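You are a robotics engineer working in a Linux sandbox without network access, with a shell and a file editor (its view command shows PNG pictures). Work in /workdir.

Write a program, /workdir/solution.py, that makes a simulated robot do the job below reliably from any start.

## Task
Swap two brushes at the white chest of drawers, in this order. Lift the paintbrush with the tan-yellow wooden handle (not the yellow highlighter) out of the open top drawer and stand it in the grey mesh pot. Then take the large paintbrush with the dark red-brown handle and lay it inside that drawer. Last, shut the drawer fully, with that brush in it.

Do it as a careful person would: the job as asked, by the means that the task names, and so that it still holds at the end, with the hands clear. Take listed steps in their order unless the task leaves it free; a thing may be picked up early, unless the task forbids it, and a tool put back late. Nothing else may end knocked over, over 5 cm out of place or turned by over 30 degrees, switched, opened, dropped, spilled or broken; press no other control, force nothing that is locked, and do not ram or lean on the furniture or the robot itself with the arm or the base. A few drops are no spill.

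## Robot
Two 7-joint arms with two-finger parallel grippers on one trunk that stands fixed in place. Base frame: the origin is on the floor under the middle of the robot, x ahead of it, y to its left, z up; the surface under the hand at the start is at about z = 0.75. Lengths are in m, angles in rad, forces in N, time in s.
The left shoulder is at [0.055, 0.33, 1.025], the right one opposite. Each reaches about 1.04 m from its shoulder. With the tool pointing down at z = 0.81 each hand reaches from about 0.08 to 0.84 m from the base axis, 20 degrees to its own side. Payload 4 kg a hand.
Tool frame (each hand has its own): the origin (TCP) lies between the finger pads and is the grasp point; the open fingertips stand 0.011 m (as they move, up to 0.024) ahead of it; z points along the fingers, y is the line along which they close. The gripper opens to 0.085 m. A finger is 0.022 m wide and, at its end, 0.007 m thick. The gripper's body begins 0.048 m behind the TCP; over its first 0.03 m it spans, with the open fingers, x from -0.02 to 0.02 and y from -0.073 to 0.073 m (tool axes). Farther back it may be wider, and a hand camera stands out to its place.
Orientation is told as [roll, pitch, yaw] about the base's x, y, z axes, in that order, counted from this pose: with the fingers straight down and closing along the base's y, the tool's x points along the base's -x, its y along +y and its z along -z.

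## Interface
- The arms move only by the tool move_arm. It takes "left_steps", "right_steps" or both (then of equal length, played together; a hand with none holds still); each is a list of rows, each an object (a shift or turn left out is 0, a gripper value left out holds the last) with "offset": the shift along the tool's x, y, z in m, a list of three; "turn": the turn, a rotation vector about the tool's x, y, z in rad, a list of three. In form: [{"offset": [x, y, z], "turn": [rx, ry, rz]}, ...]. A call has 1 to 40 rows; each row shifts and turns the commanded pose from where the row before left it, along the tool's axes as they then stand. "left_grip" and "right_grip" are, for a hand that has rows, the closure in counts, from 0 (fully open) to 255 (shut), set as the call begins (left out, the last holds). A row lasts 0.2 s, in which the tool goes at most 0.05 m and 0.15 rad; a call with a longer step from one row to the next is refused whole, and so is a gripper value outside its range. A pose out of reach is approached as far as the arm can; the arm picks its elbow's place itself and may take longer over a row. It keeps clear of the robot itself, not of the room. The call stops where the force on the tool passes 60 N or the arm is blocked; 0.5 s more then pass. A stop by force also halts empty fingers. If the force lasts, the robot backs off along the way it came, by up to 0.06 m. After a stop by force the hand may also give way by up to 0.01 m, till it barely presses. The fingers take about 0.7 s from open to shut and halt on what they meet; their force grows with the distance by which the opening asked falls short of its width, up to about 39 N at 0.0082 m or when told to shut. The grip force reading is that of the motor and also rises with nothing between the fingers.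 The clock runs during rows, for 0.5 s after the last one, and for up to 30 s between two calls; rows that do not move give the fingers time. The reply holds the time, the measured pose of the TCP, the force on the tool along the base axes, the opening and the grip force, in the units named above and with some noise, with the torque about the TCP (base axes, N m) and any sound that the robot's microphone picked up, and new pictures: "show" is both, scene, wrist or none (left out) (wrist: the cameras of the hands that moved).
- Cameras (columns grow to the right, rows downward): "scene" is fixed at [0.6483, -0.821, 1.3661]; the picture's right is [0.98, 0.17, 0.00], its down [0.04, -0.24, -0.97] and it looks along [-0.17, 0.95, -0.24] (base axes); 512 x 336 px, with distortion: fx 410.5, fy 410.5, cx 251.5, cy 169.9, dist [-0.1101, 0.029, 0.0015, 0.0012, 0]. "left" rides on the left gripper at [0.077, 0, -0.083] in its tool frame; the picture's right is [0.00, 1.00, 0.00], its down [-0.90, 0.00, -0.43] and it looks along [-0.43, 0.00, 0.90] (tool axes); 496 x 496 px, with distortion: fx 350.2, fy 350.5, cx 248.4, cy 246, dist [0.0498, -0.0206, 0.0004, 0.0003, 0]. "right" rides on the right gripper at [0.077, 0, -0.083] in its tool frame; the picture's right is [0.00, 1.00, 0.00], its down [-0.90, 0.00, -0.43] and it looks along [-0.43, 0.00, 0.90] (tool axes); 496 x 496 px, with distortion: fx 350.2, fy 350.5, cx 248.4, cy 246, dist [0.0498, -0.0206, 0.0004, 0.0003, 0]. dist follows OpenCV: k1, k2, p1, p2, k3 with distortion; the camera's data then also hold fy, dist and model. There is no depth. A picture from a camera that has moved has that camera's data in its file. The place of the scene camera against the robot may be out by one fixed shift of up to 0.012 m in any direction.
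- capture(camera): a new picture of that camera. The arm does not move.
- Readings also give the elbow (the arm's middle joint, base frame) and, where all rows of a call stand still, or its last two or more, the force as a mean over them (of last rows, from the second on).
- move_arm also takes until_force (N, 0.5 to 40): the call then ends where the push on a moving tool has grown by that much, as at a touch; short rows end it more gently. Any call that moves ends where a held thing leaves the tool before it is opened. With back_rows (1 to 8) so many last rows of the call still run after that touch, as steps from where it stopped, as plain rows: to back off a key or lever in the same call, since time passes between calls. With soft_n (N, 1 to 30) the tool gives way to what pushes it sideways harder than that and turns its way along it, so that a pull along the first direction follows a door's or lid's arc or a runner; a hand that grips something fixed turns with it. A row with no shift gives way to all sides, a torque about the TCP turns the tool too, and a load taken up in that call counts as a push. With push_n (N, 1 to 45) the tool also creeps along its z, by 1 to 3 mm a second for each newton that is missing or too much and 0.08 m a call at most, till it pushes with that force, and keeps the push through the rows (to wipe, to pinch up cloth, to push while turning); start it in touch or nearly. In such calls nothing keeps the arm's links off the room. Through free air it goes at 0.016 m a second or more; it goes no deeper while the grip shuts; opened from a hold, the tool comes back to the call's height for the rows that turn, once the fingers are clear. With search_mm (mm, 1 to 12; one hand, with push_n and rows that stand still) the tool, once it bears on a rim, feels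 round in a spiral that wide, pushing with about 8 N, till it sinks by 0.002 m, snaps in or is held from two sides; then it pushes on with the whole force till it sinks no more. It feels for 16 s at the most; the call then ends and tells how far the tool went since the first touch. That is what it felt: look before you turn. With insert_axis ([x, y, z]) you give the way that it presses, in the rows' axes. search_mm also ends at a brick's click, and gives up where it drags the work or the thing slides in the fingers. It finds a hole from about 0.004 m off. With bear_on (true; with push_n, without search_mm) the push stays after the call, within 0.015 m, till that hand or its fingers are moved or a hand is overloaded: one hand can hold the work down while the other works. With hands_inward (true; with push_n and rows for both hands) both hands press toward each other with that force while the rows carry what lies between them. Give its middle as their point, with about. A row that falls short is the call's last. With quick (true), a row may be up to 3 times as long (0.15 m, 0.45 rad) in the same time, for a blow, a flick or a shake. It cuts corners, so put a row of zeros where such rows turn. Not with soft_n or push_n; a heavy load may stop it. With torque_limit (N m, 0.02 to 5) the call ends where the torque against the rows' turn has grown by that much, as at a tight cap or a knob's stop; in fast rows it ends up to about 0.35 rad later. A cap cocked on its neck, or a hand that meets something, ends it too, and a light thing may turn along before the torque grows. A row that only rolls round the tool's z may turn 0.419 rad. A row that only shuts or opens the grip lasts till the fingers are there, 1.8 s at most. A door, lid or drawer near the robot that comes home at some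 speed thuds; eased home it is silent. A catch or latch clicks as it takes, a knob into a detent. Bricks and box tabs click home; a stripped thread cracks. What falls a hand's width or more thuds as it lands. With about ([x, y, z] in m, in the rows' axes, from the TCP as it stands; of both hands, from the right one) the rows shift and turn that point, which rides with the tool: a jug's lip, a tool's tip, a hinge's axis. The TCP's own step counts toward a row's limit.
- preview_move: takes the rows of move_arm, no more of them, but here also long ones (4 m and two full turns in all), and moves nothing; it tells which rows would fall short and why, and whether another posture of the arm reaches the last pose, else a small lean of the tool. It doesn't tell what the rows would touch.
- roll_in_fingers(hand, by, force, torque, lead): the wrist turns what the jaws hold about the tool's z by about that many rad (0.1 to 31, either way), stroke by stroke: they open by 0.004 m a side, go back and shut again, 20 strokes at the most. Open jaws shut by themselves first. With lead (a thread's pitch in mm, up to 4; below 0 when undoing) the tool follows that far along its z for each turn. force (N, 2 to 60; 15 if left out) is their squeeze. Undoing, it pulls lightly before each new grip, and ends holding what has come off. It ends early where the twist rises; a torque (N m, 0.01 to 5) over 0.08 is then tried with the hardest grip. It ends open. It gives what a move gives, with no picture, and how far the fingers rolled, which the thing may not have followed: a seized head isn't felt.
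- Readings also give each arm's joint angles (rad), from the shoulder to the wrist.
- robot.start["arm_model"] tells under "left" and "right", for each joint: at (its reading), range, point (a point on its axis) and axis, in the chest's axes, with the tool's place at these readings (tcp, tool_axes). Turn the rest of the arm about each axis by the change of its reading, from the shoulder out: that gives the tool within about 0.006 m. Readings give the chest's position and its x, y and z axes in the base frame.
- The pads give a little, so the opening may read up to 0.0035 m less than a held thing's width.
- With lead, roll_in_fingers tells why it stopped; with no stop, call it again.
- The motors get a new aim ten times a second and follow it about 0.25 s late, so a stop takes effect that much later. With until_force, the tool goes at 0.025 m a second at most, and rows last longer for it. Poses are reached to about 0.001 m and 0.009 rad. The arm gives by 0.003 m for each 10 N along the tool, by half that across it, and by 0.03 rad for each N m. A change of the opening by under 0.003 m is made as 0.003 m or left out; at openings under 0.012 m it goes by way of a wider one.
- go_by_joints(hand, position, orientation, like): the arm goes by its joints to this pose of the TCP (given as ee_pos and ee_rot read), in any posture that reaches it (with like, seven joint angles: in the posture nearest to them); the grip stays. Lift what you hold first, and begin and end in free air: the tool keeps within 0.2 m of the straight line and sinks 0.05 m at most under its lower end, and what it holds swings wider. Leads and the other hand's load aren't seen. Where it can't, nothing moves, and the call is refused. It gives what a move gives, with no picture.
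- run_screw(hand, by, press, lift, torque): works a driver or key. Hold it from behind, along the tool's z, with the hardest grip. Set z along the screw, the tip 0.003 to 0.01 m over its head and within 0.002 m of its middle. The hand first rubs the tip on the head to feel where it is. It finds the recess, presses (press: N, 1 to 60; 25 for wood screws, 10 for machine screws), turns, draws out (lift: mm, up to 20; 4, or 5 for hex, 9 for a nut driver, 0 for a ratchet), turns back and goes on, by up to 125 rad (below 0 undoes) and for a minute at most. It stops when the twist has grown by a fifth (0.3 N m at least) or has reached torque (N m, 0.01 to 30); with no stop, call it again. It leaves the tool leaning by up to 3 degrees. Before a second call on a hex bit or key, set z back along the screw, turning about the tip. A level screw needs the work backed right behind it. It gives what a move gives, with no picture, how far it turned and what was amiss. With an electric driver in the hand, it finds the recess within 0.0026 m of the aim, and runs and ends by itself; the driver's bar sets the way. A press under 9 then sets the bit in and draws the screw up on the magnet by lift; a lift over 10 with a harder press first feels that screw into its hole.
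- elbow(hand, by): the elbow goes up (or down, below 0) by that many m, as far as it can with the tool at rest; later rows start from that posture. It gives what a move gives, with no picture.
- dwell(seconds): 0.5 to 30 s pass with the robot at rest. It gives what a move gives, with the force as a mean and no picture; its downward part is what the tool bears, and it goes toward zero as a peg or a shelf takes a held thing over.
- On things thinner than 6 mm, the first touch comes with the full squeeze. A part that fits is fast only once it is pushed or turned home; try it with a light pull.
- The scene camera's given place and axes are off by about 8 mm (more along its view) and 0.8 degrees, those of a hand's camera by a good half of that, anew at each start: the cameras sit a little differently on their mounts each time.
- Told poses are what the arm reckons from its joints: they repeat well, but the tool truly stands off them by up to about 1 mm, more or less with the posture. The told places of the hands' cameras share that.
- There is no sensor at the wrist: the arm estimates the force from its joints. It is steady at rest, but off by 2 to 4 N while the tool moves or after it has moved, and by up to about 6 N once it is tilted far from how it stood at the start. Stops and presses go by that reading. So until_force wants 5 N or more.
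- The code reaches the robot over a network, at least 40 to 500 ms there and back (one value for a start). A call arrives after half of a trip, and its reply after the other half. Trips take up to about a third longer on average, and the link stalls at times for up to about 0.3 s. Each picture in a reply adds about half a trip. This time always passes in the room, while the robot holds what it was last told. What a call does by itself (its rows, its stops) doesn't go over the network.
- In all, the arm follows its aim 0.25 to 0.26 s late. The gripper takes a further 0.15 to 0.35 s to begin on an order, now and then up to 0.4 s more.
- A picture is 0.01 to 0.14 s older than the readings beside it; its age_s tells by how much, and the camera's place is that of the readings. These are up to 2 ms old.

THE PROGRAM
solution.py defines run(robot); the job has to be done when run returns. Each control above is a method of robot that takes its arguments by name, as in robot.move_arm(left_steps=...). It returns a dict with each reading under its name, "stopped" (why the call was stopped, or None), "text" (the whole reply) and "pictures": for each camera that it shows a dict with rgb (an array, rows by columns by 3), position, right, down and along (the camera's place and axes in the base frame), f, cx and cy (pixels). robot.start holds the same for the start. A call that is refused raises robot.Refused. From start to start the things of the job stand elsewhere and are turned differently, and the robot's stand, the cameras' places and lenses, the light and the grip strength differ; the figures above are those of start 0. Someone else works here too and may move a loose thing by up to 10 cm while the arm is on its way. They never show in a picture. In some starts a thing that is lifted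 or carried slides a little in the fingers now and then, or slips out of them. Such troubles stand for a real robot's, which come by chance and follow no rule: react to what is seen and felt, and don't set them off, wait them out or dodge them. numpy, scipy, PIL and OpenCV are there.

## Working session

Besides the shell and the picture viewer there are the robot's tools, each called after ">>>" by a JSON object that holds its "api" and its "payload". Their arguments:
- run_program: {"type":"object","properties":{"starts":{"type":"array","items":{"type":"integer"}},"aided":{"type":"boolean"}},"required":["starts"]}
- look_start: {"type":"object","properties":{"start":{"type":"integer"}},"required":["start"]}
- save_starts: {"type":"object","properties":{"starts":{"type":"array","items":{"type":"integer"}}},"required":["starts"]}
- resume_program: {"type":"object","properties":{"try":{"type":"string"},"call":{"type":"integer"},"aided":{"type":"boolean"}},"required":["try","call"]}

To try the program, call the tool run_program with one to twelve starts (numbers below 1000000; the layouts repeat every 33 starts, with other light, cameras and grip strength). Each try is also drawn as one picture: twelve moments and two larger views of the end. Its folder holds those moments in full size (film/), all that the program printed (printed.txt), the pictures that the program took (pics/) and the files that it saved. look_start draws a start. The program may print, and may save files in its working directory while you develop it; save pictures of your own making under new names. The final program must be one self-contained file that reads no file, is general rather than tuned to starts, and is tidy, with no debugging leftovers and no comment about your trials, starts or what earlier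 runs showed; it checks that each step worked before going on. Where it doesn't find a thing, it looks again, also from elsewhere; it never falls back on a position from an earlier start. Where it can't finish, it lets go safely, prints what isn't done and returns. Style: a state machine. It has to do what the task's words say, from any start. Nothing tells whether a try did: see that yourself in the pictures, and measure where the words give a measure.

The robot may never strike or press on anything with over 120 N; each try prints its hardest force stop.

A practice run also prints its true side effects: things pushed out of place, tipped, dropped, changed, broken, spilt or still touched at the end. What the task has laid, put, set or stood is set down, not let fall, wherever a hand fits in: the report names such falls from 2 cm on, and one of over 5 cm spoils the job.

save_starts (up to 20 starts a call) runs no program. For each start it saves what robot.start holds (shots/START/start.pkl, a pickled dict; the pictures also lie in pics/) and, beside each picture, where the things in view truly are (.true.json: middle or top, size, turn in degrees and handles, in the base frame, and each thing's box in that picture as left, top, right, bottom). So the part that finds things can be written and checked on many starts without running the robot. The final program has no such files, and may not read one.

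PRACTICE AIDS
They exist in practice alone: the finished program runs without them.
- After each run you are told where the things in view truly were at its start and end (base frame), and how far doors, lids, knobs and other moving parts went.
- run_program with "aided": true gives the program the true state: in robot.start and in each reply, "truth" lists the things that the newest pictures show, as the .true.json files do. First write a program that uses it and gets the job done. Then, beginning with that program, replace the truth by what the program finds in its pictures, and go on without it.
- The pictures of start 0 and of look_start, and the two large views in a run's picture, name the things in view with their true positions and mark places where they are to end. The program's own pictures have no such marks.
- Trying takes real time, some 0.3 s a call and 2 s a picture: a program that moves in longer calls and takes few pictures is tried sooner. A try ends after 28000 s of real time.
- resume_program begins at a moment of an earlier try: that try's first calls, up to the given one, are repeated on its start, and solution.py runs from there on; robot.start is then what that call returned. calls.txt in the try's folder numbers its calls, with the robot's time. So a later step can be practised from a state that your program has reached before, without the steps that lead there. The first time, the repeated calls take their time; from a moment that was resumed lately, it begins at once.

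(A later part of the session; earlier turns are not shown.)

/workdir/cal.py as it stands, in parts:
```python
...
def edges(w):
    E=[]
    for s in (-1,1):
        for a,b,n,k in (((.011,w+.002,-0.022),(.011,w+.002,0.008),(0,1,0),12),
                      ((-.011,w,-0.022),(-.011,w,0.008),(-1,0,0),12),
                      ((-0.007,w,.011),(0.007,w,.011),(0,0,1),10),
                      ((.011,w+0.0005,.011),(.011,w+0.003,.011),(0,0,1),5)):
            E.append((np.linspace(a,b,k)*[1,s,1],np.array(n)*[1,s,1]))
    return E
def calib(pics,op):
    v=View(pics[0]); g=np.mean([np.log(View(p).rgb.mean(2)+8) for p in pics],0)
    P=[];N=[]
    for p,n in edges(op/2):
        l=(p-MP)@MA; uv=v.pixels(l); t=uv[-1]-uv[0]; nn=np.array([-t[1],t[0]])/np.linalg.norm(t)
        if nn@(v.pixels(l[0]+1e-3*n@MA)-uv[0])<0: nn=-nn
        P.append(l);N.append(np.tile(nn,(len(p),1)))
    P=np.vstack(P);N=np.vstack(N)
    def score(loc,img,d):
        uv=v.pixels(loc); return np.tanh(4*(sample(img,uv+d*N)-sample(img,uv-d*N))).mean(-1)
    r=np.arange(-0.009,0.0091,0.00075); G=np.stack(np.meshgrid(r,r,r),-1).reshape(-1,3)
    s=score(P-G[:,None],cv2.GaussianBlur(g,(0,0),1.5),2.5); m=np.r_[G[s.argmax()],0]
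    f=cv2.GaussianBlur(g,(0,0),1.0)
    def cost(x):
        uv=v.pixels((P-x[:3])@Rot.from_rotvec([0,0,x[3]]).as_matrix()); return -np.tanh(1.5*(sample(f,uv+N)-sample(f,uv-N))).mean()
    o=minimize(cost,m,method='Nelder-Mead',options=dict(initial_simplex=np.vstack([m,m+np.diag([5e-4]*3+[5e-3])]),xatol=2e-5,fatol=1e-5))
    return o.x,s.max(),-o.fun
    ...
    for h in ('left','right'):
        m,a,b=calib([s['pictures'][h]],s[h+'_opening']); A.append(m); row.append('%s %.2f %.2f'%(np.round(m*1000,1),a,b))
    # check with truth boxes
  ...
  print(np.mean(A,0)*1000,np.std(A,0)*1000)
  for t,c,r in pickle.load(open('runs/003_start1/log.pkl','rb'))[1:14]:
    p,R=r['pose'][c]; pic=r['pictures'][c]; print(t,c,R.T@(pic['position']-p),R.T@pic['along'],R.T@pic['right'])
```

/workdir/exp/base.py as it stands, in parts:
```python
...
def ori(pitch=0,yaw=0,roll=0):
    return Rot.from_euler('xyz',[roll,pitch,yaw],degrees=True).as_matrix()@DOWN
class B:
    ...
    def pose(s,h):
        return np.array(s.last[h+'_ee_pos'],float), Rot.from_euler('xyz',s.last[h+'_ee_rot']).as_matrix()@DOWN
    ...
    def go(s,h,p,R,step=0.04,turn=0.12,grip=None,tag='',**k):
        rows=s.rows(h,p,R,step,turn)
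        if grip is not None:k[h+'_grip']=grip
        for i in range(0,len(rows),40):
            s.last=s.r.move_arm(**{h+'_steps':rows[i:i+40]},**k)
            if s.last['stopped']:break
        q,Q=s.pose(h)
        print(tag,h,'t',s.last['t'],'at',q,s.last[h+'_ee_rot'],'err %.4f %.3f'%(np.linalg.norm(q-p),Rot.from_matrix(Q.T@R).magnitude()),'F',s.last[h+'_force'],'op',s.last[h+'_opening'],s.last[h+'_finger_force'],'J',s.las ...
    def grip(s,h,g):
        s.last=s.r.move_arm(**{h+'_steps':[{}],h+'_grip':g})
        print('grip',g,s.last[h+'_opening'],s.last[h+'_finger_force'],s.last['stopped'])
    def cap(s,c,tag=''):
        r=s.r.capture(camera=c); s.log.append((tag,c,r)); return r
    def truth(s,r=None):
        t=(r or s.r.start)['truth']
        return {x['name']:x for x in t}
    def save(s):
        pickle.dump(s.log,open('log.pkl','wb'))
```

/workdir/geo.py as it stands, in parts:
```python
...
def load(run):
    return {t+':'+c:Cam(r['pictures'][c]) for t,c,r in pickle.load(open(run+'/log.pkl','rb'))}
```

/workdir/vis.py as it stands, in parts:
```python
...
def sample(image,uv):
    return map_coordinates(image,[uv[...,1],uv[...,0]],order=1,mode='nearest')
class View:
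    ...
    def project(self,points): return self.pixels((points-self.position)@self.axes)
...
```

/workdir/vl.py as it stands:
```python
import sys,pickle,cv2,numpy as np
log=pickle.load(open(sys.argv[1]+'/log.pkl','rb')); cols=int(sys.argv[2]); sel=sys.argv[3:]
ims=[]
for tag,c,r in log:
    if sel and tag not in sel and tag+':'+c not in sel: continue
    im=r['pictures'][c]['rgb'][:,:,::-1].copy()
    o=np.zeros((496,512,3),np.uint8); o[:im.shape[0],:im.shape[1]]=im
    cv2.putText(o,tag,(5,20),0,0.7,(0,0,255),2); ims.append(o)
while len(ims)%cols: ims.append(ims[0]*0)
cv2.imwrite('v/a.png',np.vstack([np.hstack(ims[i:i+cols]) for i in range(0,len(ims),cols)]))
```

```bash
cd /workdir; python3 - <<'E'
s=open('exp/base.py').read()
s=s.replace("        print(tag,h,'t'","        if tag or s.last['stopped'] or np.linalg.norm(q-p)>0.005 or Rot.from_matrix(Q.T@R).magnitude()>0.03: print(tag,h,'t'")
s=s.replace("'stop',s.last['stopped'])\n    def grip","'stop',str(s.last['stopped'])[:110],s.last.get('heard'))\n    def grip")
s=s.replace("        print('grip',g,","        if g==255: print('grip',g,")
open('exp/base.py','w').write(s)
E
cat > exp/e3.py <<'E'
def run(robot):
    b=B(robot)
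    try: job(b,robot)
    finally: b.save()
def job(b,robot):
    T=b.truth(); held=[None]
    def see(c,tag):
        r=b.cap(c,tag); r['pose']={h:b.pose(h) for h in ('left','right')}; r['opening']=b.last['left_opening']
        for k,v in b.truth(r).items():
            if k==held[0]:
                p,R=b.pose('left'); print('   inhand',tag,np.round(R.T@(v['centre']-p),3),'tilt',v['tilt'],'hand',round(np.degrees(np.arcsin(abs(R[2,0])))),'op',b.last['left_opening'])
            elif k in T and 'centre' in v and np.linalg.norm(np.subtract(v['centre'],T[k]['centre']))>0.004 and ('brush' in k) and tag[0]!='c': print('   MOVED',tag,k,T[k]['centre'],v['centre'],v['yaw'],v['tilt'])
            T[k]=v
    b.log.append(('start','left',robot.start))
    yc=T['top supply chest drawer']['centre'][1]; fx=T['top supply chest drawer']['handles'][0][0]+0.017; ex=fx+0.29
    p0=b.pose('left')[0]
    b.last=robot.go_by_joints(hand='right',position=[0.37,-0.335,1.24],orientation=[0,-0.1,0],like=[-0.6,0.45,-1.3,1.2,0.4,1.9,2.5]); print(b.last['right_joint angles'],b.last['stopped'],b.last['t'])
    b.last=robot.go_by_joints(hand='left',position=[0.33,0.25,1.24],orientation=[0,0,0],like=[-0.2,0.3,-1.0,1.2,0.3,1.9,2.6]); print(b.last['left_joint angles'],b.last['stopped'],b.last['t'])
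    see('left','v0')
    b.go('left',[0.45,0.25,1.21],ori(-3)); see('left','v1')
    b.go('left',[fx+0.22,yc-0.13,1.19],ori(-12,0)); see('left','v2')
    def axis(n):
        a=np.radians(T[n]['yaw']); return np.array([np.cos(a),np.sin(a),0])
    n='mop paintbrush'
    def gp():
        g=np.array(T[n]['centre'])+0.033*axis(n)
        return g-axis(n)*max(0,g[0]-(ex-0.068))
    b.go('left',gp()+[-0.02,0,0.25],ori(0,T[n]['yaw']),grip=192); see('left','m25')
    b.go('left',gp()+[0,0,0.10],ori(0,T[n]['yaw'])); see('left','m10')
    for i in range(3):
        g=gp(); R=ori(0,T[n]['yaw'])
        b.go('left',g+[0,0,0.045],R); see('left','m04')
        if np.linalg.norm(g-gp())<0.003:break
    b.go('left',g+[0,0,0.028],R,step=0.005,until_force=6)
    b.go('left',g+[0,0,0.010],R,step=0.0015,until_force=6,tag='touch')
    p=b.pose('left')[0]; b.go('left',p+[0,0,0.003],R); see('left','mt'); b.grip('left',255); held[0]=n; see('left','mg')
    gd=0.0985+(g-T[n]['centre'])@axis(n)
    p=b.pose('left')[0]; b.go('left',p+[0,0,0.04],R,step=0.015); see('left','ml')
    b.go('left',[p[0]-0.04,p[1],p[2]+0.06],R,step=0.03)
    b.go('left',[p[0]-0.04,p[1],1.05],R,step=0.03); see('left','ml2')
    pot=np.array(T['brush pot']['centre']); 
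    b.go('left',pot+[-0.15,0.05,0.2],ori(-45),step=0.03,tag='p1'); see('left','p1')
    pot=np.array(T['brush pot']['centre']); 
    a=np.radians(55)
    b.go('right',pot+[-0.27*np.cos(a),-0.27*np.sin(a),0.25],ori(-55,55),tag='obs'); see('right','o0')
    th=np.radians(15); d=np.array([np.sin(th),0,np.cos(th)]); R=ori(-75)
    for i in range(3):
        pot=np.array(T['brush pot']['centre']); foot=pot+[-0.02,0,-0.044]
        b.go('left',foot+d*(gd+0.125),R,step=0.03); see('right','o1')
        if np.linalg.norm(pot-T['brush pot']['centre'])<0.003:break
    b.go('left',foot+d*(gd+0.012),R,step=0.005,until_force=6); see('right','o2')
    b.go('left',foot+d*(gd-0.008),R,step=0.0015,until_force=6,tag='touch'); see('right','o3')
    p=b.pose('left')[0]+0.002*d; b.go('left',p,R)
    b.grip('left',160); held[0]=None
    b.go('left',p-0.09*R[:,2],R,step=0.015); see('right','o4')
    b.go('left',pot+[-0.2,-0.03,0.2],ori(-30,0),grip=0); see('left','p2')
    b.go('right',[0.37,-0.335,1.24],ori(-6))
    n='large round paintbrush'
    def lo(roll,lean=15):
        y=T[n]['yaw']%180
        return Rot.from_rotvec(axis(n)*np.radians(roll)*np.sign(-axis(n)[1])).as_matrix()@ori(lean,y)
    g=np.array(T[n]['centre'])
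    b.go('left',g+[-0.08,0.03,0.14],lo(20,10),grip=170,tag='l14'); see('left','l14')
    for i in range(3):
        g=np.array(T[n]['centre']); R=lo(5)
        b.go('left',g-0.05*R[:,2],R); see('left','l05')
        if np.linalg.norm(g-T[n]['centre'])<0.003:break
    b.go('left',g-0.033*R[:,2],R,step=0.005,until_force=6)
    b.go('left',g-0.012*R[:,2],R,step=0.0015,until_force=6,tag='touch')
    p=b.pose('left')[0]; b.go('left',p+[0,0,0.003],R); b.grip('left',255); held[0]=n; see('left','lg')
    p=b.pose('left')[0]; hz=p[2]-0.95; b.go('left',p+[-0.01,0,0.04],R,step=0.015); see('left','ll')
    R=ori(15,0); q=np.array([fx+0.17,yc-0.2,0.769+hz])
    b.go('left',[q[0],q[1],1.05],lo(0),step=0.03)
    b.go('left',[q[0],q[1],1.05],R,step=0.03,tag='show'); see('left','d1')
    b.go('right',np.array([q[0],q[1],1.05])+[-0.05,-0.24,0.15],ori(-55,70),tag='obs2'); see('right','d1')
    b.go('right',[0.37,-0.335,1.24],ori(-6))
    b.go('left',q+[0,0,0.06],R,step=0.03); see('left','d2')
    b.go('left',q+[0,0,0.01],R,step=0.005,until_force=6)
    b.go('left',q+[0,0,-0.008],R,step=0.0015,until_force=6,tag='touch')
    p=b.pose('left')[0]; b.go('left',p+[0,0,0.002],R); b.grip('left',170); held[0]=None
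    b.go('left',q+[0,0,0.26],R,step=0.03); b.go('left',q+[-0.03,0.03,0.3],ori(),grip=0); see('left','d3')
    y=yc-0.12
    b.go('left',[fx-0.045,y,1.0],ori(-5,0),grip=255)
    b.go('left',[fx-0.045,y,0.89],ori(-5,0),step=0.02,until_force=10)
    b.go('left',[fx-0.005,y,0.89],ori(-5,0),step=0.004,tag='push')
    b.go('left',[fx+0.12,y,0.885],ori(-35,0),step=0.01,turn=0.05,tag='push')
    b.go('left',[fx+0.25,y,0.87],ori(-55,0),step=0.01,turn=0.05,tag='push')
    b.go('left',[fx+0.30,y,0.87],ori(-55,0),step=0.002,until_force=15,tag='home')
    b.go('left',[fx+0.2,y,0.9],ori(-55,0),grip=0)
    b.go('left',[fx+0.13,yc-0.05,1.1],ori(-10,0)); see('left','c1')
E
cat exp/base.py exp/e3.py > solution.py
```

```text
(no output)
```

>>> {"api": "run_program", "payload": {"starts": [0,1], "aided": true}}

```text
start 0: the program ran to its end; ended at 152 s after 76 calls; force stops 0; side effects: none; picture: runs/004_start0/film.png
truly, at the start (base frame, m): mop paintbrush middle [0.51, 0.334, 0.775], turned -2.0 degrees; brush pot middle [0.765, 0.25, 0.999], turned -90.0 degrees; large round paintbrush middle [0.675, 0.149, 0.955], turned -90.0 degrees; top supply chest drawer inside top [0.539, 0.35, 0.769], turned -90.0 degrees; top supply chest drawer middle [0.478, 0.35, 0.81], slid to 0.3 (shut 0.0, open 0.343); ruler middle [0.535, -0.365, 0.751], turned -87.0 degrees
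truly, at the end (base frame, m): mop paintbrush middle [0.787, 0.25, 1.037], turned 0.0 degrees; brush pot middle [0.765, 0.25, 0.999], turned -90.0 degrees; large round paintbrush middle [0.683, 0.148, 0.955], turned -90.0 degrees; top supply chest drawer middle [0.778, 0.35, 0.81], slid to -0.0 (shut 0.0, open 0.343); spare rose paint pan middle [0.71, 0.37, 0.955], turned -72.0 degrees; spare sap green paint pan middle [0.71, 0.41, 0.955], turned -82.0 degrees; spare lemon yellow paint pan middle [0.71, 0.45, 0.955], turned -92.0 degrees
truly, parts that move: top supply chest drawer slides from 0 (shut) to 343 (open) mm: 300 at the start, -0 to 300 on the way, -0 at the end
the force on the tool changed by as much as was asked; the commanded pose now l None
   inhand o3 [ 0.034 -0.001  0.021] tilt 76 hand 76 op 0.0109
   MOVED o4 mop paintbrush [0.793, 0.249, 1.05] [0.787, 0.25, 1.037] 0.0 57
l14 left t 79.9 at [0.594  0.1788 1.0949] [-0.349, 0.162, 1.513] err 0.0010 0.006 F [0.8, 0.1, -0.9] op 0.0281 0.1 J [-0.162, 0.372, -0.574, 1.377, 0.169, 1.068, 1.204] stop None None
touch left t 87.2 at [0.6734 0.1552 0.9777] [-0.091, 0.262, 1.543] err 0.0116 0.004 F [-0.8, 1.0, 0.3] op 0.0281 0.1 J [-0.068, 0.808, -0.538, 0.995, 0.161, 1.255, 1.258] stop stopped in row 11 (left hand): the force on the tool changed by as much as was asked; the commanded pose now l None
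grip 255 0.0 30.4 stopped in row 1 (left hand): the held thing left the tool; the commanded pose is now the measured one
   inhand lg [-0.001 -0.005  0.032] tilt 57 hand 15 op 0.0
   inhand ll [-0.013 -0.012  0.071] tilt 72 hand 15 op 0.0
show left t 98.8 at [0.4957 0.1493 1.0505] [0.007, 0.26, -0.002] err 0.0011 0.008 F [0.9, -1.4, 0.4] op 0.0 29.9 J [-0.049, 0.731, -0.895, 1.042, 0.386, 1.791, 2.436] stop None None
   inhand d1 [-0.206 -0.001  0.044] tilt 72 hand 15 op 0.0
obs2 right t 102.6 at [ 0.4447 -0.0895  1.1993] [0.002, -0.953, 1.223] err 0.0009 0.008 F [0.3, -0.3, -0.4] op 0.0852 0.0 J [-0.757, 1.093, -2.304, 1.785, 1.018, 1.134, 2.964] stop None None
   inhand d1 [-0.206 -0.002  0.044] tilt 72 hand 15 op 0.0
   inhand d2 [-0.159 -0.001 -0.136] tilt 72 hand 15 op 0.0
touch left t 115.4 at [0.4944 0.1498 0.7977] [0.002, 0.258, 0.0] err 0.0010 0.004 F [2.2, -1.7, 1.3] op 0.0 29.8 J [-0.068, 0.991, -0.775, 1.452, 0.546, 1.189, 2.349] stop None None
push left t 133.7 at [0.3184 0.2308 0.8891] [0.003, -0.087, -0.002] err 0.0020 0.003 F [-3.0, 1.5, 1.2] op 0.0 31.6 J [-0.365, 0.227, -0.885, 2.311, 0.372, 0.642, 2.347] stop None None
push left t 137.1 at [0.4423 0.2306 0.8831] [0.0, -0.606, 0.003] err 0.0034 0.006 F [-5.3, 1.4, 0.1] op 0.0 28.7 J [0.141, 0.3, -0.37, 2.48, 2.019, 0.41, 0.726] stop None None
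push left t 140.7 at [0.576  0.2299 0.8745] [0.002, -0.963, 0.002] err 0.0046 0.005 F [-6.6, 4.4, 2.1] op 0.0 28.7 J [0.042, 0.693, -0.436, 2.395, 2.571, 1.002, 0.349] stop None None
home left t 145.3 at [0.6061 0.2283 0.8728] [0.0, -0.963, 0.0] err 0.0192 0.003 F [-0.9, 1.1, 1.2] op 0.0 31.3 J [0.023, 0.707, -0.422, 2.306, 2.583, 0.925, 0.393] stop stopped in row 19 (left hand): the force on the tool changed by as much as was asked; the commanded pose now l click

start 1: the program ran to its end; ended at 127 s after 78 calls; force stops 0; side effects: mop brush was dropped, not set down; picture: runs/004_start1/film.png
truly, at the start (base frame, m): mop paintbrush middle [0.51, 0.184, 0.775], turned -2.0 degrees; brush pot middle [0.765, 0.1, 0.999], turned -90.0 degrees; large round paintbrush middle [0.675, -0.002, 0.955], turned -90.0 degrees; top supply chest drawer inside top [0.539, 0.2, 0.769], turned -90.0 degrees; top supply chest drawer middle [0.478, 0.2, 0.81], slid to 0.3 (shut 0.0, open 0.343)
truly, at the end (base frame, m): mop paintbrush middle [0.94, 0.093, 0.955], turned -1.0 degrees; brush pot middle [0.764, 0.1, 0.999], turned -90.0 degrees; large round paintbrush middle [0.676, -0.002, 0.955], turned -90.0 degrees; top supply chest drawer middle [0.778, 0.2, 0.81], slid to -0.0 (shut 0.0, open 0.343); spare rose paint pan middle [0.71, 0.22, 0.955], turned -72.0 degrees; spare sap green paint pan middle [0.71, 0.26, 0.955], turned -82.0 degrees; spare lemon yellow paint pan middle [0.71, 0.3, 0.955], turned -92.0 degrees; spare cerulean paint pan middle [0.71, 0.34, 0.955], turned -102.0 degrees
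truly, parts that move: top supply chest drawer slides from 0 (shut) to 343 (open) mm: 300 at the start, -0 to 319.6 on the way, -0 at the end
ed by as much as was asked; the commanded pose now li None
   inhand o3 [0.032 0.    0.024] tilt 81 hand 75 op 0.0109
   MOVED o4 mop paintbrush [0.821, 0.101, 1.145] [0.94, 0.093, 0.955] -1.0 72
l14 left t 62.7 at [0.594  0.0273 1.0948] [-0.354, 0.169, 1.512] err 0.0012 0.005 F [0.2, 0.0, -1.1] op 0.0289 0.0 J [0.122, 0.545, -0.738, 1.175, 0.482, 1.175, 0.78] stop None None
touch left t 69.3 at [0.6738 0.0036 0.9771] [-0.091, 0.259, 1.543] err 0.0108 0.005 F [-0.5, 0.6, 1.0] op 0.0289 0.3 J [0.183, 0.963, -0.716, 0.733, 0.41, 1.36, 0.965] stop stopped in row 12 (left hand): the force on the tool changed by as much as was asked; the commanded pose now l None
grip 255 0.0 30.5 stopped in row 1 (left hand): the held thing left the tool; the commanded pose is now the measured one
   inhand lg [-0.002  0.001  0.031] tilt 1 hand 15 op 0.0
   inhand ll [-0.012 -0.005  0.07 ] tilt 1 hand 15 op 0.0
show left t 79.1 at [ 4.9570e-01 -6.0000e-04  1.0506e+00] [-0.003, 0.27, -0.004] err 0.0011 0.009 F [-0.5, -0.3, 0.7] op 0.0 30.7 J [0.307, 0.939, -1.019, 0.653, 0.559, 1.953, 2.215] stop None None
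   inhand d1 [-0.199 -0.001  0.044] tilt 1 hand 15 op 0.0
obs2 right t 82.5 at [ 0.4454 -0.2401  1.1997] [0.002, -0.961, 1.224] err 0.0005 0.004 F [3.1, -0.7, -0.1] op 0.085 0.1 J [-0.815, 1.375, -2.679, 1.712, 1.063, 1.614, 3.063] stop None None
   inhand d1 [-0.199 -0.001  0.044] tilt 1 hand 15 op 0.0
   inhand d2 [-0.152 -0.002 -0.134] tilt 1 hand 15 op 0.0
touch left t 94.6 at [ 4.957e-01 -7.000e-04  7.966e-01] [0.0, 0.265, -0.002] err 0.0010 0.004 F [-1.1, -0.7, 0.8] op 0.0 30.2 J [0.185, 1.182, -0.97, 1.134, 0.695, 1.382, 2.112] stop None None
push left t 111.0 at [0.3169 0.0795 0.8899] [-0.002, -0.086, -0.002] err 0.0031 0.003 F [-6.5, -1.5, 1.3] op 0.0 30.3 J [0.066, 0.515, -1.038, 2.061, 0.688, 0.878, 1.642] stop None None
push left t 114.3 at [0.445  0.0809 0.8844] [0.0, -0.609, 0.0] err 0.0011 0.002 F [-6.6, 0.6, -2.0] op 0.0 28.0 J [0.391, 0.503, -0.641, 2.192, 1.494, 0.761, 0.949] stop None None
push left t 117.7 at [0.5761 0.0796 0.8736] [0.002, -0.967, 0.004] err 0.0038 0.009 F [-5.8, 0.8, -0.7] op 0.0 30.0 J [0.431, 0.757, -0.466, 2.131, 2.117, 1.025, 0.518] stop None None
home left t 122.2 at [0.6061 0.0803 0.8711] [0.005, -0.965, -0.005] err 0.0189 0.006 F [-2.4, 0.4, -1.9] op 0.0 30.5 J [0.394, 0.777, -0.443, 2.063, 2.149, 0.963, 0.569] stop stopped in row 19 (left hand): the force on the tool changed by as much as was asked; the commanded pose now l click
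```

```bash
cd /workdir; head -24 runs/004_start0/printed.txt | cut -c1-220; echo; head -26 runs/004_start1/printed.txt | cut -c1-260; python3 vl.py runs/004_start1 4 o1 o3 l05 lg; python3 -c "
import cv2; im=cv2.imread('v/a.png'); cv2.imwrite('v/a.png',cv2.resize(im,None,fx=0.7,fy=0.7,interpolation=cv2.INTER_AREA))"
```

```text
[-1.236, 0.407, -1.93, 1.251, 0.471, 1.922, 2.623] None 1.7
[-0.592, -0.024, -0.827, 1.25, -0.017, 1.909, 2.897] None 18.9
touch left t 33.9 at [0.543  0.3334 0.7935] [0.0, 0.0, -0.035] err 0.0085 0.000 F [0.0, -1.0, 0.4] op 0.0207 0.1 J [-0.414, 0.841, -0.667, 1.689, 0.661, 0.848, 2.634] stop stopped in row 10 (left hand): the force on the 
grip 255 0.0109 38.5 None
   inhand mg [ 0.033 -0.001  0.022] tilt 1 hand 0 op 0.0109
   inhand ml [ 0.032 -0.001  0.023] tilt 1 hand 0 op 0.0109
   inhand ml2 [ 0.032 -0.001  0.022] tilt 1 hand 0 op 0.0109
p1 left t 45.3 at [0.616  0.3006 1.1981] [0.002, -0.784, 0.0] err 0.0015 0.002 F [-0.4, 0.7, -2.0] op 0.0109 38.6 J [-0.77, 0.14, -0.977, 1.574, 0.346, 0.73, 2.817] stop None None
   inhand p1 [ 0.031 -0.001  0.021] tilt 46 hand 45 op 0.0109
obs right t 48.9 at [0.6093 0.0297 1.2494] [0.0, -0.958, 0.96] err 0.0013 0.002 F [0.2, 1.1, -1.4] op 0.0852 0.1 J [-0.365, 0.744, -1.644, 1.265, 0.867, 0.888, 3.035] stop None None
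   inhand o0 [ 0.032 -0.     0.022] tilt 46 hand 45 op 0.0109
   inhand o1 [ 0.034 -0.001  0.021] tilt 76 hand 75 op 0.0109
   inhand o2 [ 0.033 -0.002  0.022] tilt 76 hand 75 op 0.0109
touch left t 61.8 at [0.7809 0.2502 1.0884] [0.014, -1.321, -0.007] err 0.0146 0.014 F [1.4, 2.4, 1.6] op 0.0109 38.7 J [-0.213, 0.606, -0.597, 1.831, 2.571, 0.712, 0.714] stop stopped in row 11 (left hand): the force on
   inhand o3 [ 0.034 -0.001  0.021] tilt 76 hand 76 op 0.0109
   MOVED o4 mop paintbrush [0.793, 0.249, 1.05] [0.787, 0.25, 1.037] 0.0 57
l14 left t 79.9 at [0.594  0.1788 1.0949] [-0.349, 0.162, 1.513] err 0.0010 0.006 F [0.8, 0.1, -0.9] op 0.0281 0.1 J [-0.162, 0.372, -0.574, 1.377, 0.169, 1.068, 1.204] stop None None
touch left t 87.2 at [0.6734 0.1552 0.9777] [-0.091, 0.262, 1.543] err 0.0116 0.004 F [-0.8, 1.0, 0.3] op 0.0281 0.1 J [-0.068, 0.808, -0.538, 0.995, 0.161, 1.255, 1.258] stop stopped in row 11 (left hand): the force on 
grip 255 0.0 30.4 stopped in row 1 (left hand): the held thing left the tool; the commanded pose is now the measured one
   inhand lg [-0.001 -0.005  0.032] tilt 57 hand 15 op 0.0
   inhand ll [-0.013 -0.012  0.071] tilt 72 hand 15 op 0.0
show left t 98.8 at [0.4957 0.1493 1.0505] [0.007, 0.26, -0.002] err 0.0011 0.008 F [0.9, -1.4, 0.4] op 0.0 29.9 J [-0.049, 0.731, -0.895, 1.042, 0.386, 1.791, 2.436] stop None None
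   inhand d1 [-0.206 -0.001  0.044] tilt 72 hand 15 op 0.0
obs2 right t 102.6 at [ 0.4447 -0.0895  1.1993] [0.002, -0.953, 1.223] err 0.0009 0.008 F [0.3, -0.3, -0.4] op 0.0852 0.0 J [-0.757, 1.093, -2.304, 1.785, 1.018, 1.134, 2.964] stop None None

[-1.239, 0.408, -1.936, 1.253, 0.469, 1.92, 2.623] None 5.7
[-0.593, -0.024, -0.826, 1.25, -0.023, 1.909, 2.904] None 11.2
   MOVED m04 mop paintbrush [0.51, 0.184, 0.775] [0.481, 0.175, 0.775] -2.0 1
touch left t 27.2 at [0.5141 0.1743 0.7932] [-0.002, 0.0, -0.031] err 0.0082 0.004 F [-1.3, -0.5, 1.3] op 0.0211 0.1 J [-0.105, 0.853, -0.712, 1.702, 0.707, 0.86, 2.253] stop stopped in row 10 (left hand): the force on the tool changed by as much as was asked;
grip 255 0.0109 37.6 None
   inhand mg [ 0.033 -0.001  0.021] tilt 1 hand 0 op 0.0109
   inhand ml [0.033 0.001 0.021] tilt 1 hand 0 op 0.0109
   inhand ml2 [0.033 0.    0.024] tilt 6 hand 0 op 0.0109
   MOVED ml2 old round paintbrush [0.51, 0.21, 0.773] [0.491, 0.21, 0.773] 1.0 1
p1 left t 37.8 at [0.6153 0.15   1.1989] [-0.007, -0.787, 0.002] err 0.0003 0.006 F [-2.1, 0.9, -2.5] op 0.0109 37.9 J [-0.183, 0.253, -0.874, 1.463, 0.775, 0.941, 2.248] stop None None
   inhand p1 [0.033 0.    0.024] tilt 51 hand 45 op 0.0109
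obs right t 40.9 at [ 0.6097 -0.1208  1.249 ] [0.004, -0.96, 0.962] err 0.0006 0.006 F [3.4, -1.3, 1.3] op 0.085 0.1 J [-0.63, 1.031, -2.142, 1.356, 1.134, 1.211, 3.067] stop None None
   inhand o0 [ 0.033 -0.     0.024] tilt 51 hand 45 op 0.0109
   inhand o1 [ 0.032 -0.     0.024] tilt 81 hand 75 op 0.0109
 left t 46.4 at [0.8055 0.101  1.1825] [-0.005, -1.318, 0.003] err 0.0919 0.009 F [-1.6, -0.1, -3.7] op 0.0109 38.1 J [0.18, 0.585, -0.485, 1.442, 1.927, 0.675, 1.267] stop stopped in row 7 (left hand): the force on the tool changed by as much as was asked; th
   inhand o2 [0.033 0.    0.023] tilt 81 hand 76 op 0.0109
touch left t 48.4 at [0.8058 0.101  1.1824] [-0.005, -1.314, 0.003] err 0.1119 0.005 F [-1.0, -0.4, -3.7] op 0.0109 38.0 J [0.182, 0.585, -0.482, 1.438, 1.916, 0.672, 1.276] stop stopped in row 6 (left hand): the force on the tool changed by as much as was ask
   inhand o3 [0.032 0.    0.024] tilt 81 hand 75 op 0.0109
   MOVED o4 mop paintbrush [0.821, 0.101, 1.145] [0.94, 0.093, 0.955] -1.0 72
l14 left t 62.7 at [0.594  0.0273 1.0948] [-0.354, 0.169, 1.512] err 0.0012 0.005 F [0.2, 0.0, -1.1] op 0.0289 0.0 J [0.122, 0.545, -0.738, 1.175, 0.482, 1.175, 0.78] stop None None
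touch left t 69.3 at [0.6738 0.0036 0.9771] [-0.091, 0.259, 1.543] err 0.0108 0.005 F [-0.5, 0.6, 1.0] op 0.0289 0.3 J [0.183, 0.963, -0.716, 0.733, 0.41, 1.36, 0.965] stop stopped in row 12 (left hand): the force on the tool changed by as much as was asked; t
grip 255 0.0 30.5 stopped in row 1 (left hand): the held thing left the tool; the commanded pose is now the measured one
   inhand lg [-0.002  0.001  0.031] tilt 1 hand 15 op 0.0
   inhand ll [-0.012 -0.005  0.07 ] tilt 1 hand 15 op 0.0
show left t 79.1 at [ 4.9570e-01 -6.0000e-04  1.0506e+00] [-0.003, 0.27, -0.004] err 0.0011 0.009 F [-0.5, -0.3, 0.7] op 0.0 30.7 J [0.307, 0.939, -1.019, 0.653, 0.559, 1.953, 2.215] stop None None
   inhand d1 [-0.199 -0.001  0.044] tilt 1 hand 15 op 0.0
```

View /workdir/v/a.png

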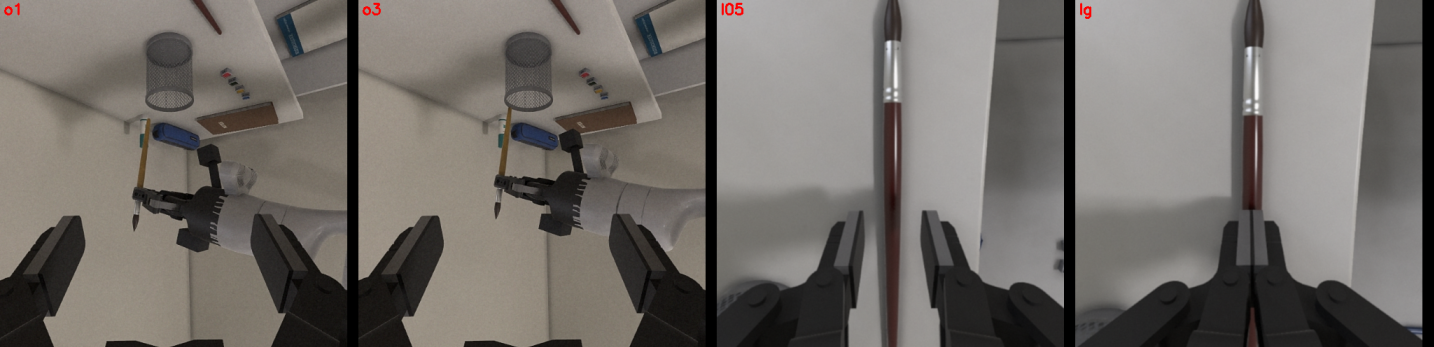

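```bash
cd /workdir; sed -i 's/r=np.arange(-0.009,0.0091,0.00075); G=np.stack(np.meshgrid(r,r,r),-1)/r=np.arange(-0.012,0.0121,0.00075); G=np.stack(np.meshgrid(r,r,np.arange(-.018,.0181,.0015)),-1)/; s/(\.011,w/(.010,w/g; s/(-\.011,w/(-.012,w/g; s/,\.011)/,.0105)/g' cal.py; sed -n 5,13p cal.py; cat > m2.py <<'E'
from cal import *
VV=[]
for run,yc in (('004_start0',.35),('004_start1',.2),('003_start1',.2)):
    log=pickle.load(open(f'runs/{run}/log.pkl','rb'))
    M={h:calib([log[0][2]['pictures'][h]]+[r['pictures'][h] for t,c,r in log if c==h and t in('v1','v2','o0','o1')][:2],0.0852)[0] for h in ('left','right')}
    print(run,M)
    for t,c,r in log:
        if t in ('start','v0','v1','v2','m25','p2','d3','o0','o4'): VV.append((View(r['pictures'][c],M[c]),yc,run,t))
def xsec(xs,zs,ys,along,skip=()):
    X,Z=np.meshgrid(xs,zs); acc=0
    for v,yc,run,t in VV:
        if run=='004_start1' and t in('p2','d3','o0','o4'): continue
        g=cv2.GaussianBlur(np.log(v.rgb.mean(2)+5),(0,0),0.7); st=[]
        for y in ys:
            P=np.stack([X,X*0+y+yc,Z],-1) if along==1 else np.stack([X*0+y,X+yc,Z],-1)
            uv=v.project(P).astype(np.float32); st.append(cv2.remap(g,uv[...,0],uv[...,1],1,borderValue=np.nan))
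        st=np.array(st); d=np.hypot(np.nan_to_num(np.nanmedian(np.gradient(st,axis=2),0)),np.nan_to_num(np.nanmedian(np.gradient(st,axis=1),0)))
        acc=acc+np.sqrt(d)
    a=(acc/acc.max()*255).astype(np.uint8); a=cv2.cvtColor(cv2.resize(a,None,fx=3,fy=3),cv2.COLOR_GRAY2BGR)
    for x in np.arange(np.ceil(xs[0]/.02)*.02,xs[-1],0.02): cv2.putText(a,'|%.2f'%x,(int((x-xs[0])*3000),a.shape[0]-5),0,0.35,(0,255,255))
    for z in np.arange(0.74,0.99,0.02): cv2.putText(a,'_%.2f'%z,(0,int((zs[0]-z)*3000)),0,0.35,(0,255,255))
    return a
import warnings; warnings.simplefilter('ignore')
zs=np.arange(0.98,0.72,-0.001)
cv2.imwrite('v/a.png',np.hstack([xsec(np.arange(.29,.39,.001),zs,np.arange(-.15,.15,.02),1),xsec(np.arange(.57,.67,.001),zs,np.arange(-.2,.1,.02),1),xsec(np.arange(-.43,-.31,.001),zs,np.arange(.38,.58,.015),0),xsec(np.arange(-.45,-.33,.001),zs,np.arange(.64,.8,.015),0)]))
E
python3 m2.py
```

```text
def edges(w):
    E=[]
    for s in (-1,1):
        for a,b,n,k in (((.010,w+.002,-0.022),(.010,w+.002,0.008),(0,1,0),12),
                      ((-.012,w,-0.022),(-.012,w,0.008),(-1,0,0),12),
                      ((-0.007,w,.0105),(0.007,w,.0105),(0,0,1),10),
                      ((.010,w+0.0005,.0105),(.010,w+0.003,.0105),(0,0,1),5)):
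            E.append((np.linspace(a,b,k)*[1,s,1],np.array(n)*[1,s,1]))
    return E
004_start0 {'left': array([0.0028, 0.0036, 0.0056, 0.0155]), 'right': array([-0.0016,  0.0038, -0.005 ,  0.0031])}
004_start1 {'left': array([-0.0007, -0.0023,  0.0046,  0.005 ]), 'right': array([ 0.0026,  0.0006, -0.0052, -0.0034])}
003_start1 {'left': array([-0.0006, -0.0023,  0.0047,  0.0056]), 'right': array([ 0.0035,  0.0014, -0.0066,  0.0115])}
```

View /workdir/v/a.png

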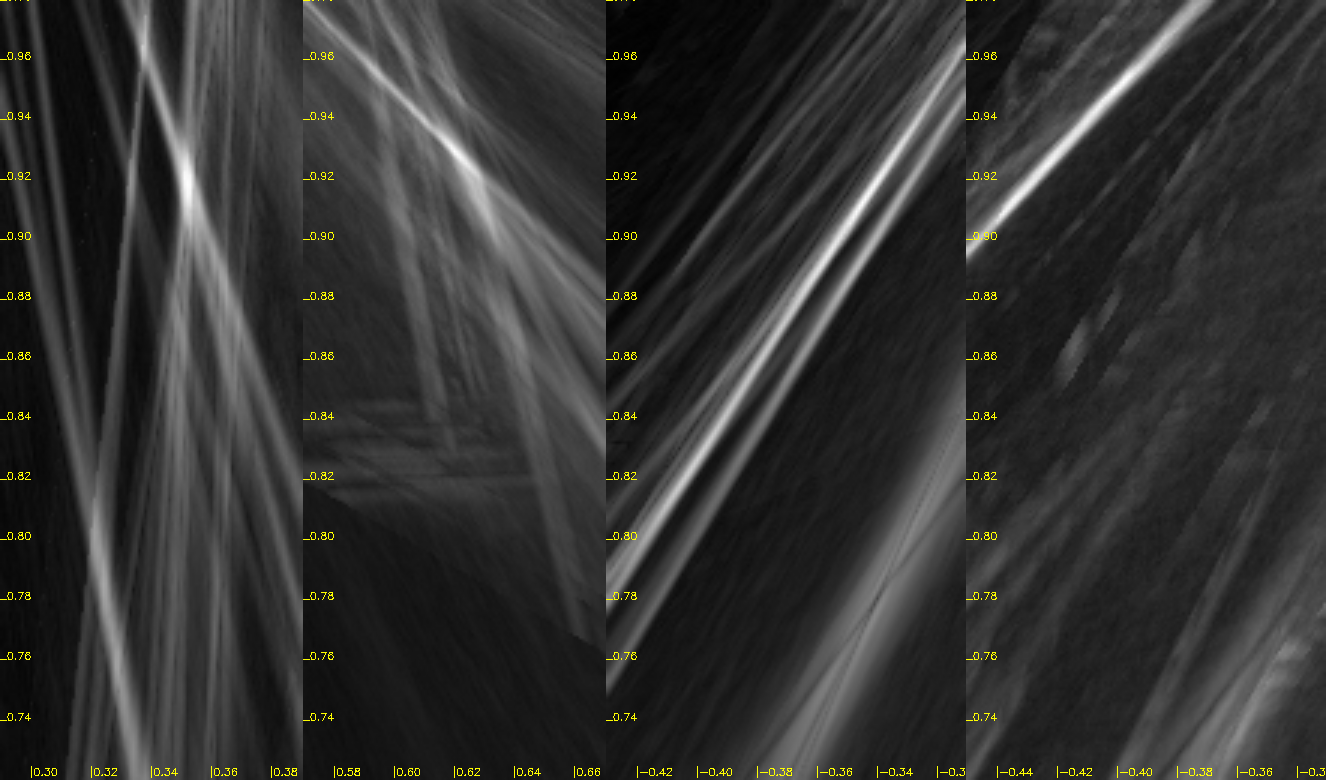

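```bash
cd /workdir; cat > col.py <<'E'
from cal import *
import os
if os.path.exists('mounts.pkl'): MM=pickle.load(open('mounts.pkl','rb'))
else:
    MM={}
    for i in range(20):
        s=pickle.load(open(f'shots/{i}/start.pkl','rb')); MM[i]=calib([s['pictures']['left']],0.0852)[0]
    pickle.dump(MM,open('mounts.pkl','wb'))
np.set_printoptions(precision=2,suppress=True,linewidth=170)
for i in (0,1,2,3,5,6,7,8,12,14,15,18,19):
    s=pickle.load(open(f'shots/{i}/start.pkl','rb')); v=View(s['pictures']['left'],MM[i])
    T={t['name']:t for t in json.load(open(f'shots/{i}/pics/000_left.true.json'))['things']}
    m=np.array(T['mop paintbrush']['centre'])
    def c(P):
        uv=v.project(P); l=np.log(np.stack([sample(v.rgb[...,k],uv) for k in range(3)],-1)+6); return np.median(l,0)
    X=np.linspace(-.02,.03,20)[:,None]*[1,0,0]
    w=c(m+X+[0,-.12,0]); wt=c(m+[0.2,0.,0.175]+X); out=[str(np.exp(w).astype(int))]
    def f(l,w): l=l-w; return '%5.2f %5.2f %5.2f'%(l[0]-l[1],l[1]-l[2],l.mean())
    def best(P,w,dy,key):
        L=[c(P+np.array(d)*o) for d in dy for o in np.arange(-.006,.0061,.001)]; return f(max(L,key=key),w)
    out+=['tan',best(m+X,w,[(0,1,0)],lambda l:l[1]-l[2]),'| hl',best(m+X+[-.03,.107,0.005],w,[(0,1,0)],lambda l:l[1]-l[2]),
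      '| red',best(m+[0.165,-.12,.18]+X[:,[1,0,2]]*.6,wt,[(1,0,0)],lambda l:l[0]-l[1]),'| nb',f(c(m+[.25,.24,.19]+X),wt)]
    print(i,*out)
print(MM[14])
E
python3 col.py
```

```text
0 [ 93  97 101] tan  0.22  0.55 -0.28 | hl  0.15  0.82  0.04 | red  0.24 -0.04 -0.84 | nb  0.23  0.16 -0.58
1 [116 115 115] tan  0.23  0.55 -0.39 | hl  0.15  0.82 -0.13 | red  0.27  0.00 -1.04 | nb  0.21  0.18 -1.07
2 [145 146 146] tan  0.22  0.56 -0.56 | hl  0.14  0.82 -0.31 | red  0.02  0.01 -1.46 | nb  0.21  0.19 -1.14
3 [162 161 159] tan  0.23  0.54 -0.41 | hl  0.14  0.78 -0.22 | red  0.23 -0.02 -0.92 | nb  0.19  0.16 -1.03
5 [136 135 131] tan  0.24  0.55 -0.43 | hl  0.15  0.83 -0.28 | red  0.23  0.00 -1.27 | nb  0.19  0.15 -1.10
6 [183 172 160] tan  0.20  0.51 -0.75 | hl  0.18  0.81 -0.34 | red -0.00  0.03 -1.56 | nb  0.19  0.17 -1.22
7 [123 119 120] tan  0.23  0.64 -0.54 | hl  0.17  0.87 -0.23 | red  0.00  0.03 -1.62 | nb  0.19  0.18 -1.35
8 [137 131 133] tan  0.24  0.49 -0.83 | hl  0.16  0.81 -0.32 | red  0.01  0.02 -1.40 | nb  0.24  0.20 -1.02
12 [128 118 109] tan  0.21  0.57 -0.36 | hl  0.17  0.84 -0.25 | red -0.02  0.00 -1.74 | nb  0.17  0.14 -1.39
14 [148 157 163] tan  0.21  0.50 -0.48 | hl  0.16  0.81 -0.25 | red  0.02 -0.00 -1.55 | nb  0.20  0.17 -1.18
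15 [136 135 132] tan  0.23  0.59 -0.41 | hl  0.16  0.83 -0.29 | red  0.28  0.03 -1.45 | nb  0.18  0.17 -1.22
18 [143 138 135] tan  0.22  0.58 -0.62 | hl  0.16  0.82 -0.45 | red -0.01  0.01 -1.49 | nb  0.14  0.09 -1.34
19 [90 91 91] tan  0.22  0.54 -0.32 | hl  0.16  0.80  0.04 | red  0.29 -0.01 -1.03 | nb  0.21  0.14 -0.86
[0.   0.   0.01 0.  ]
```

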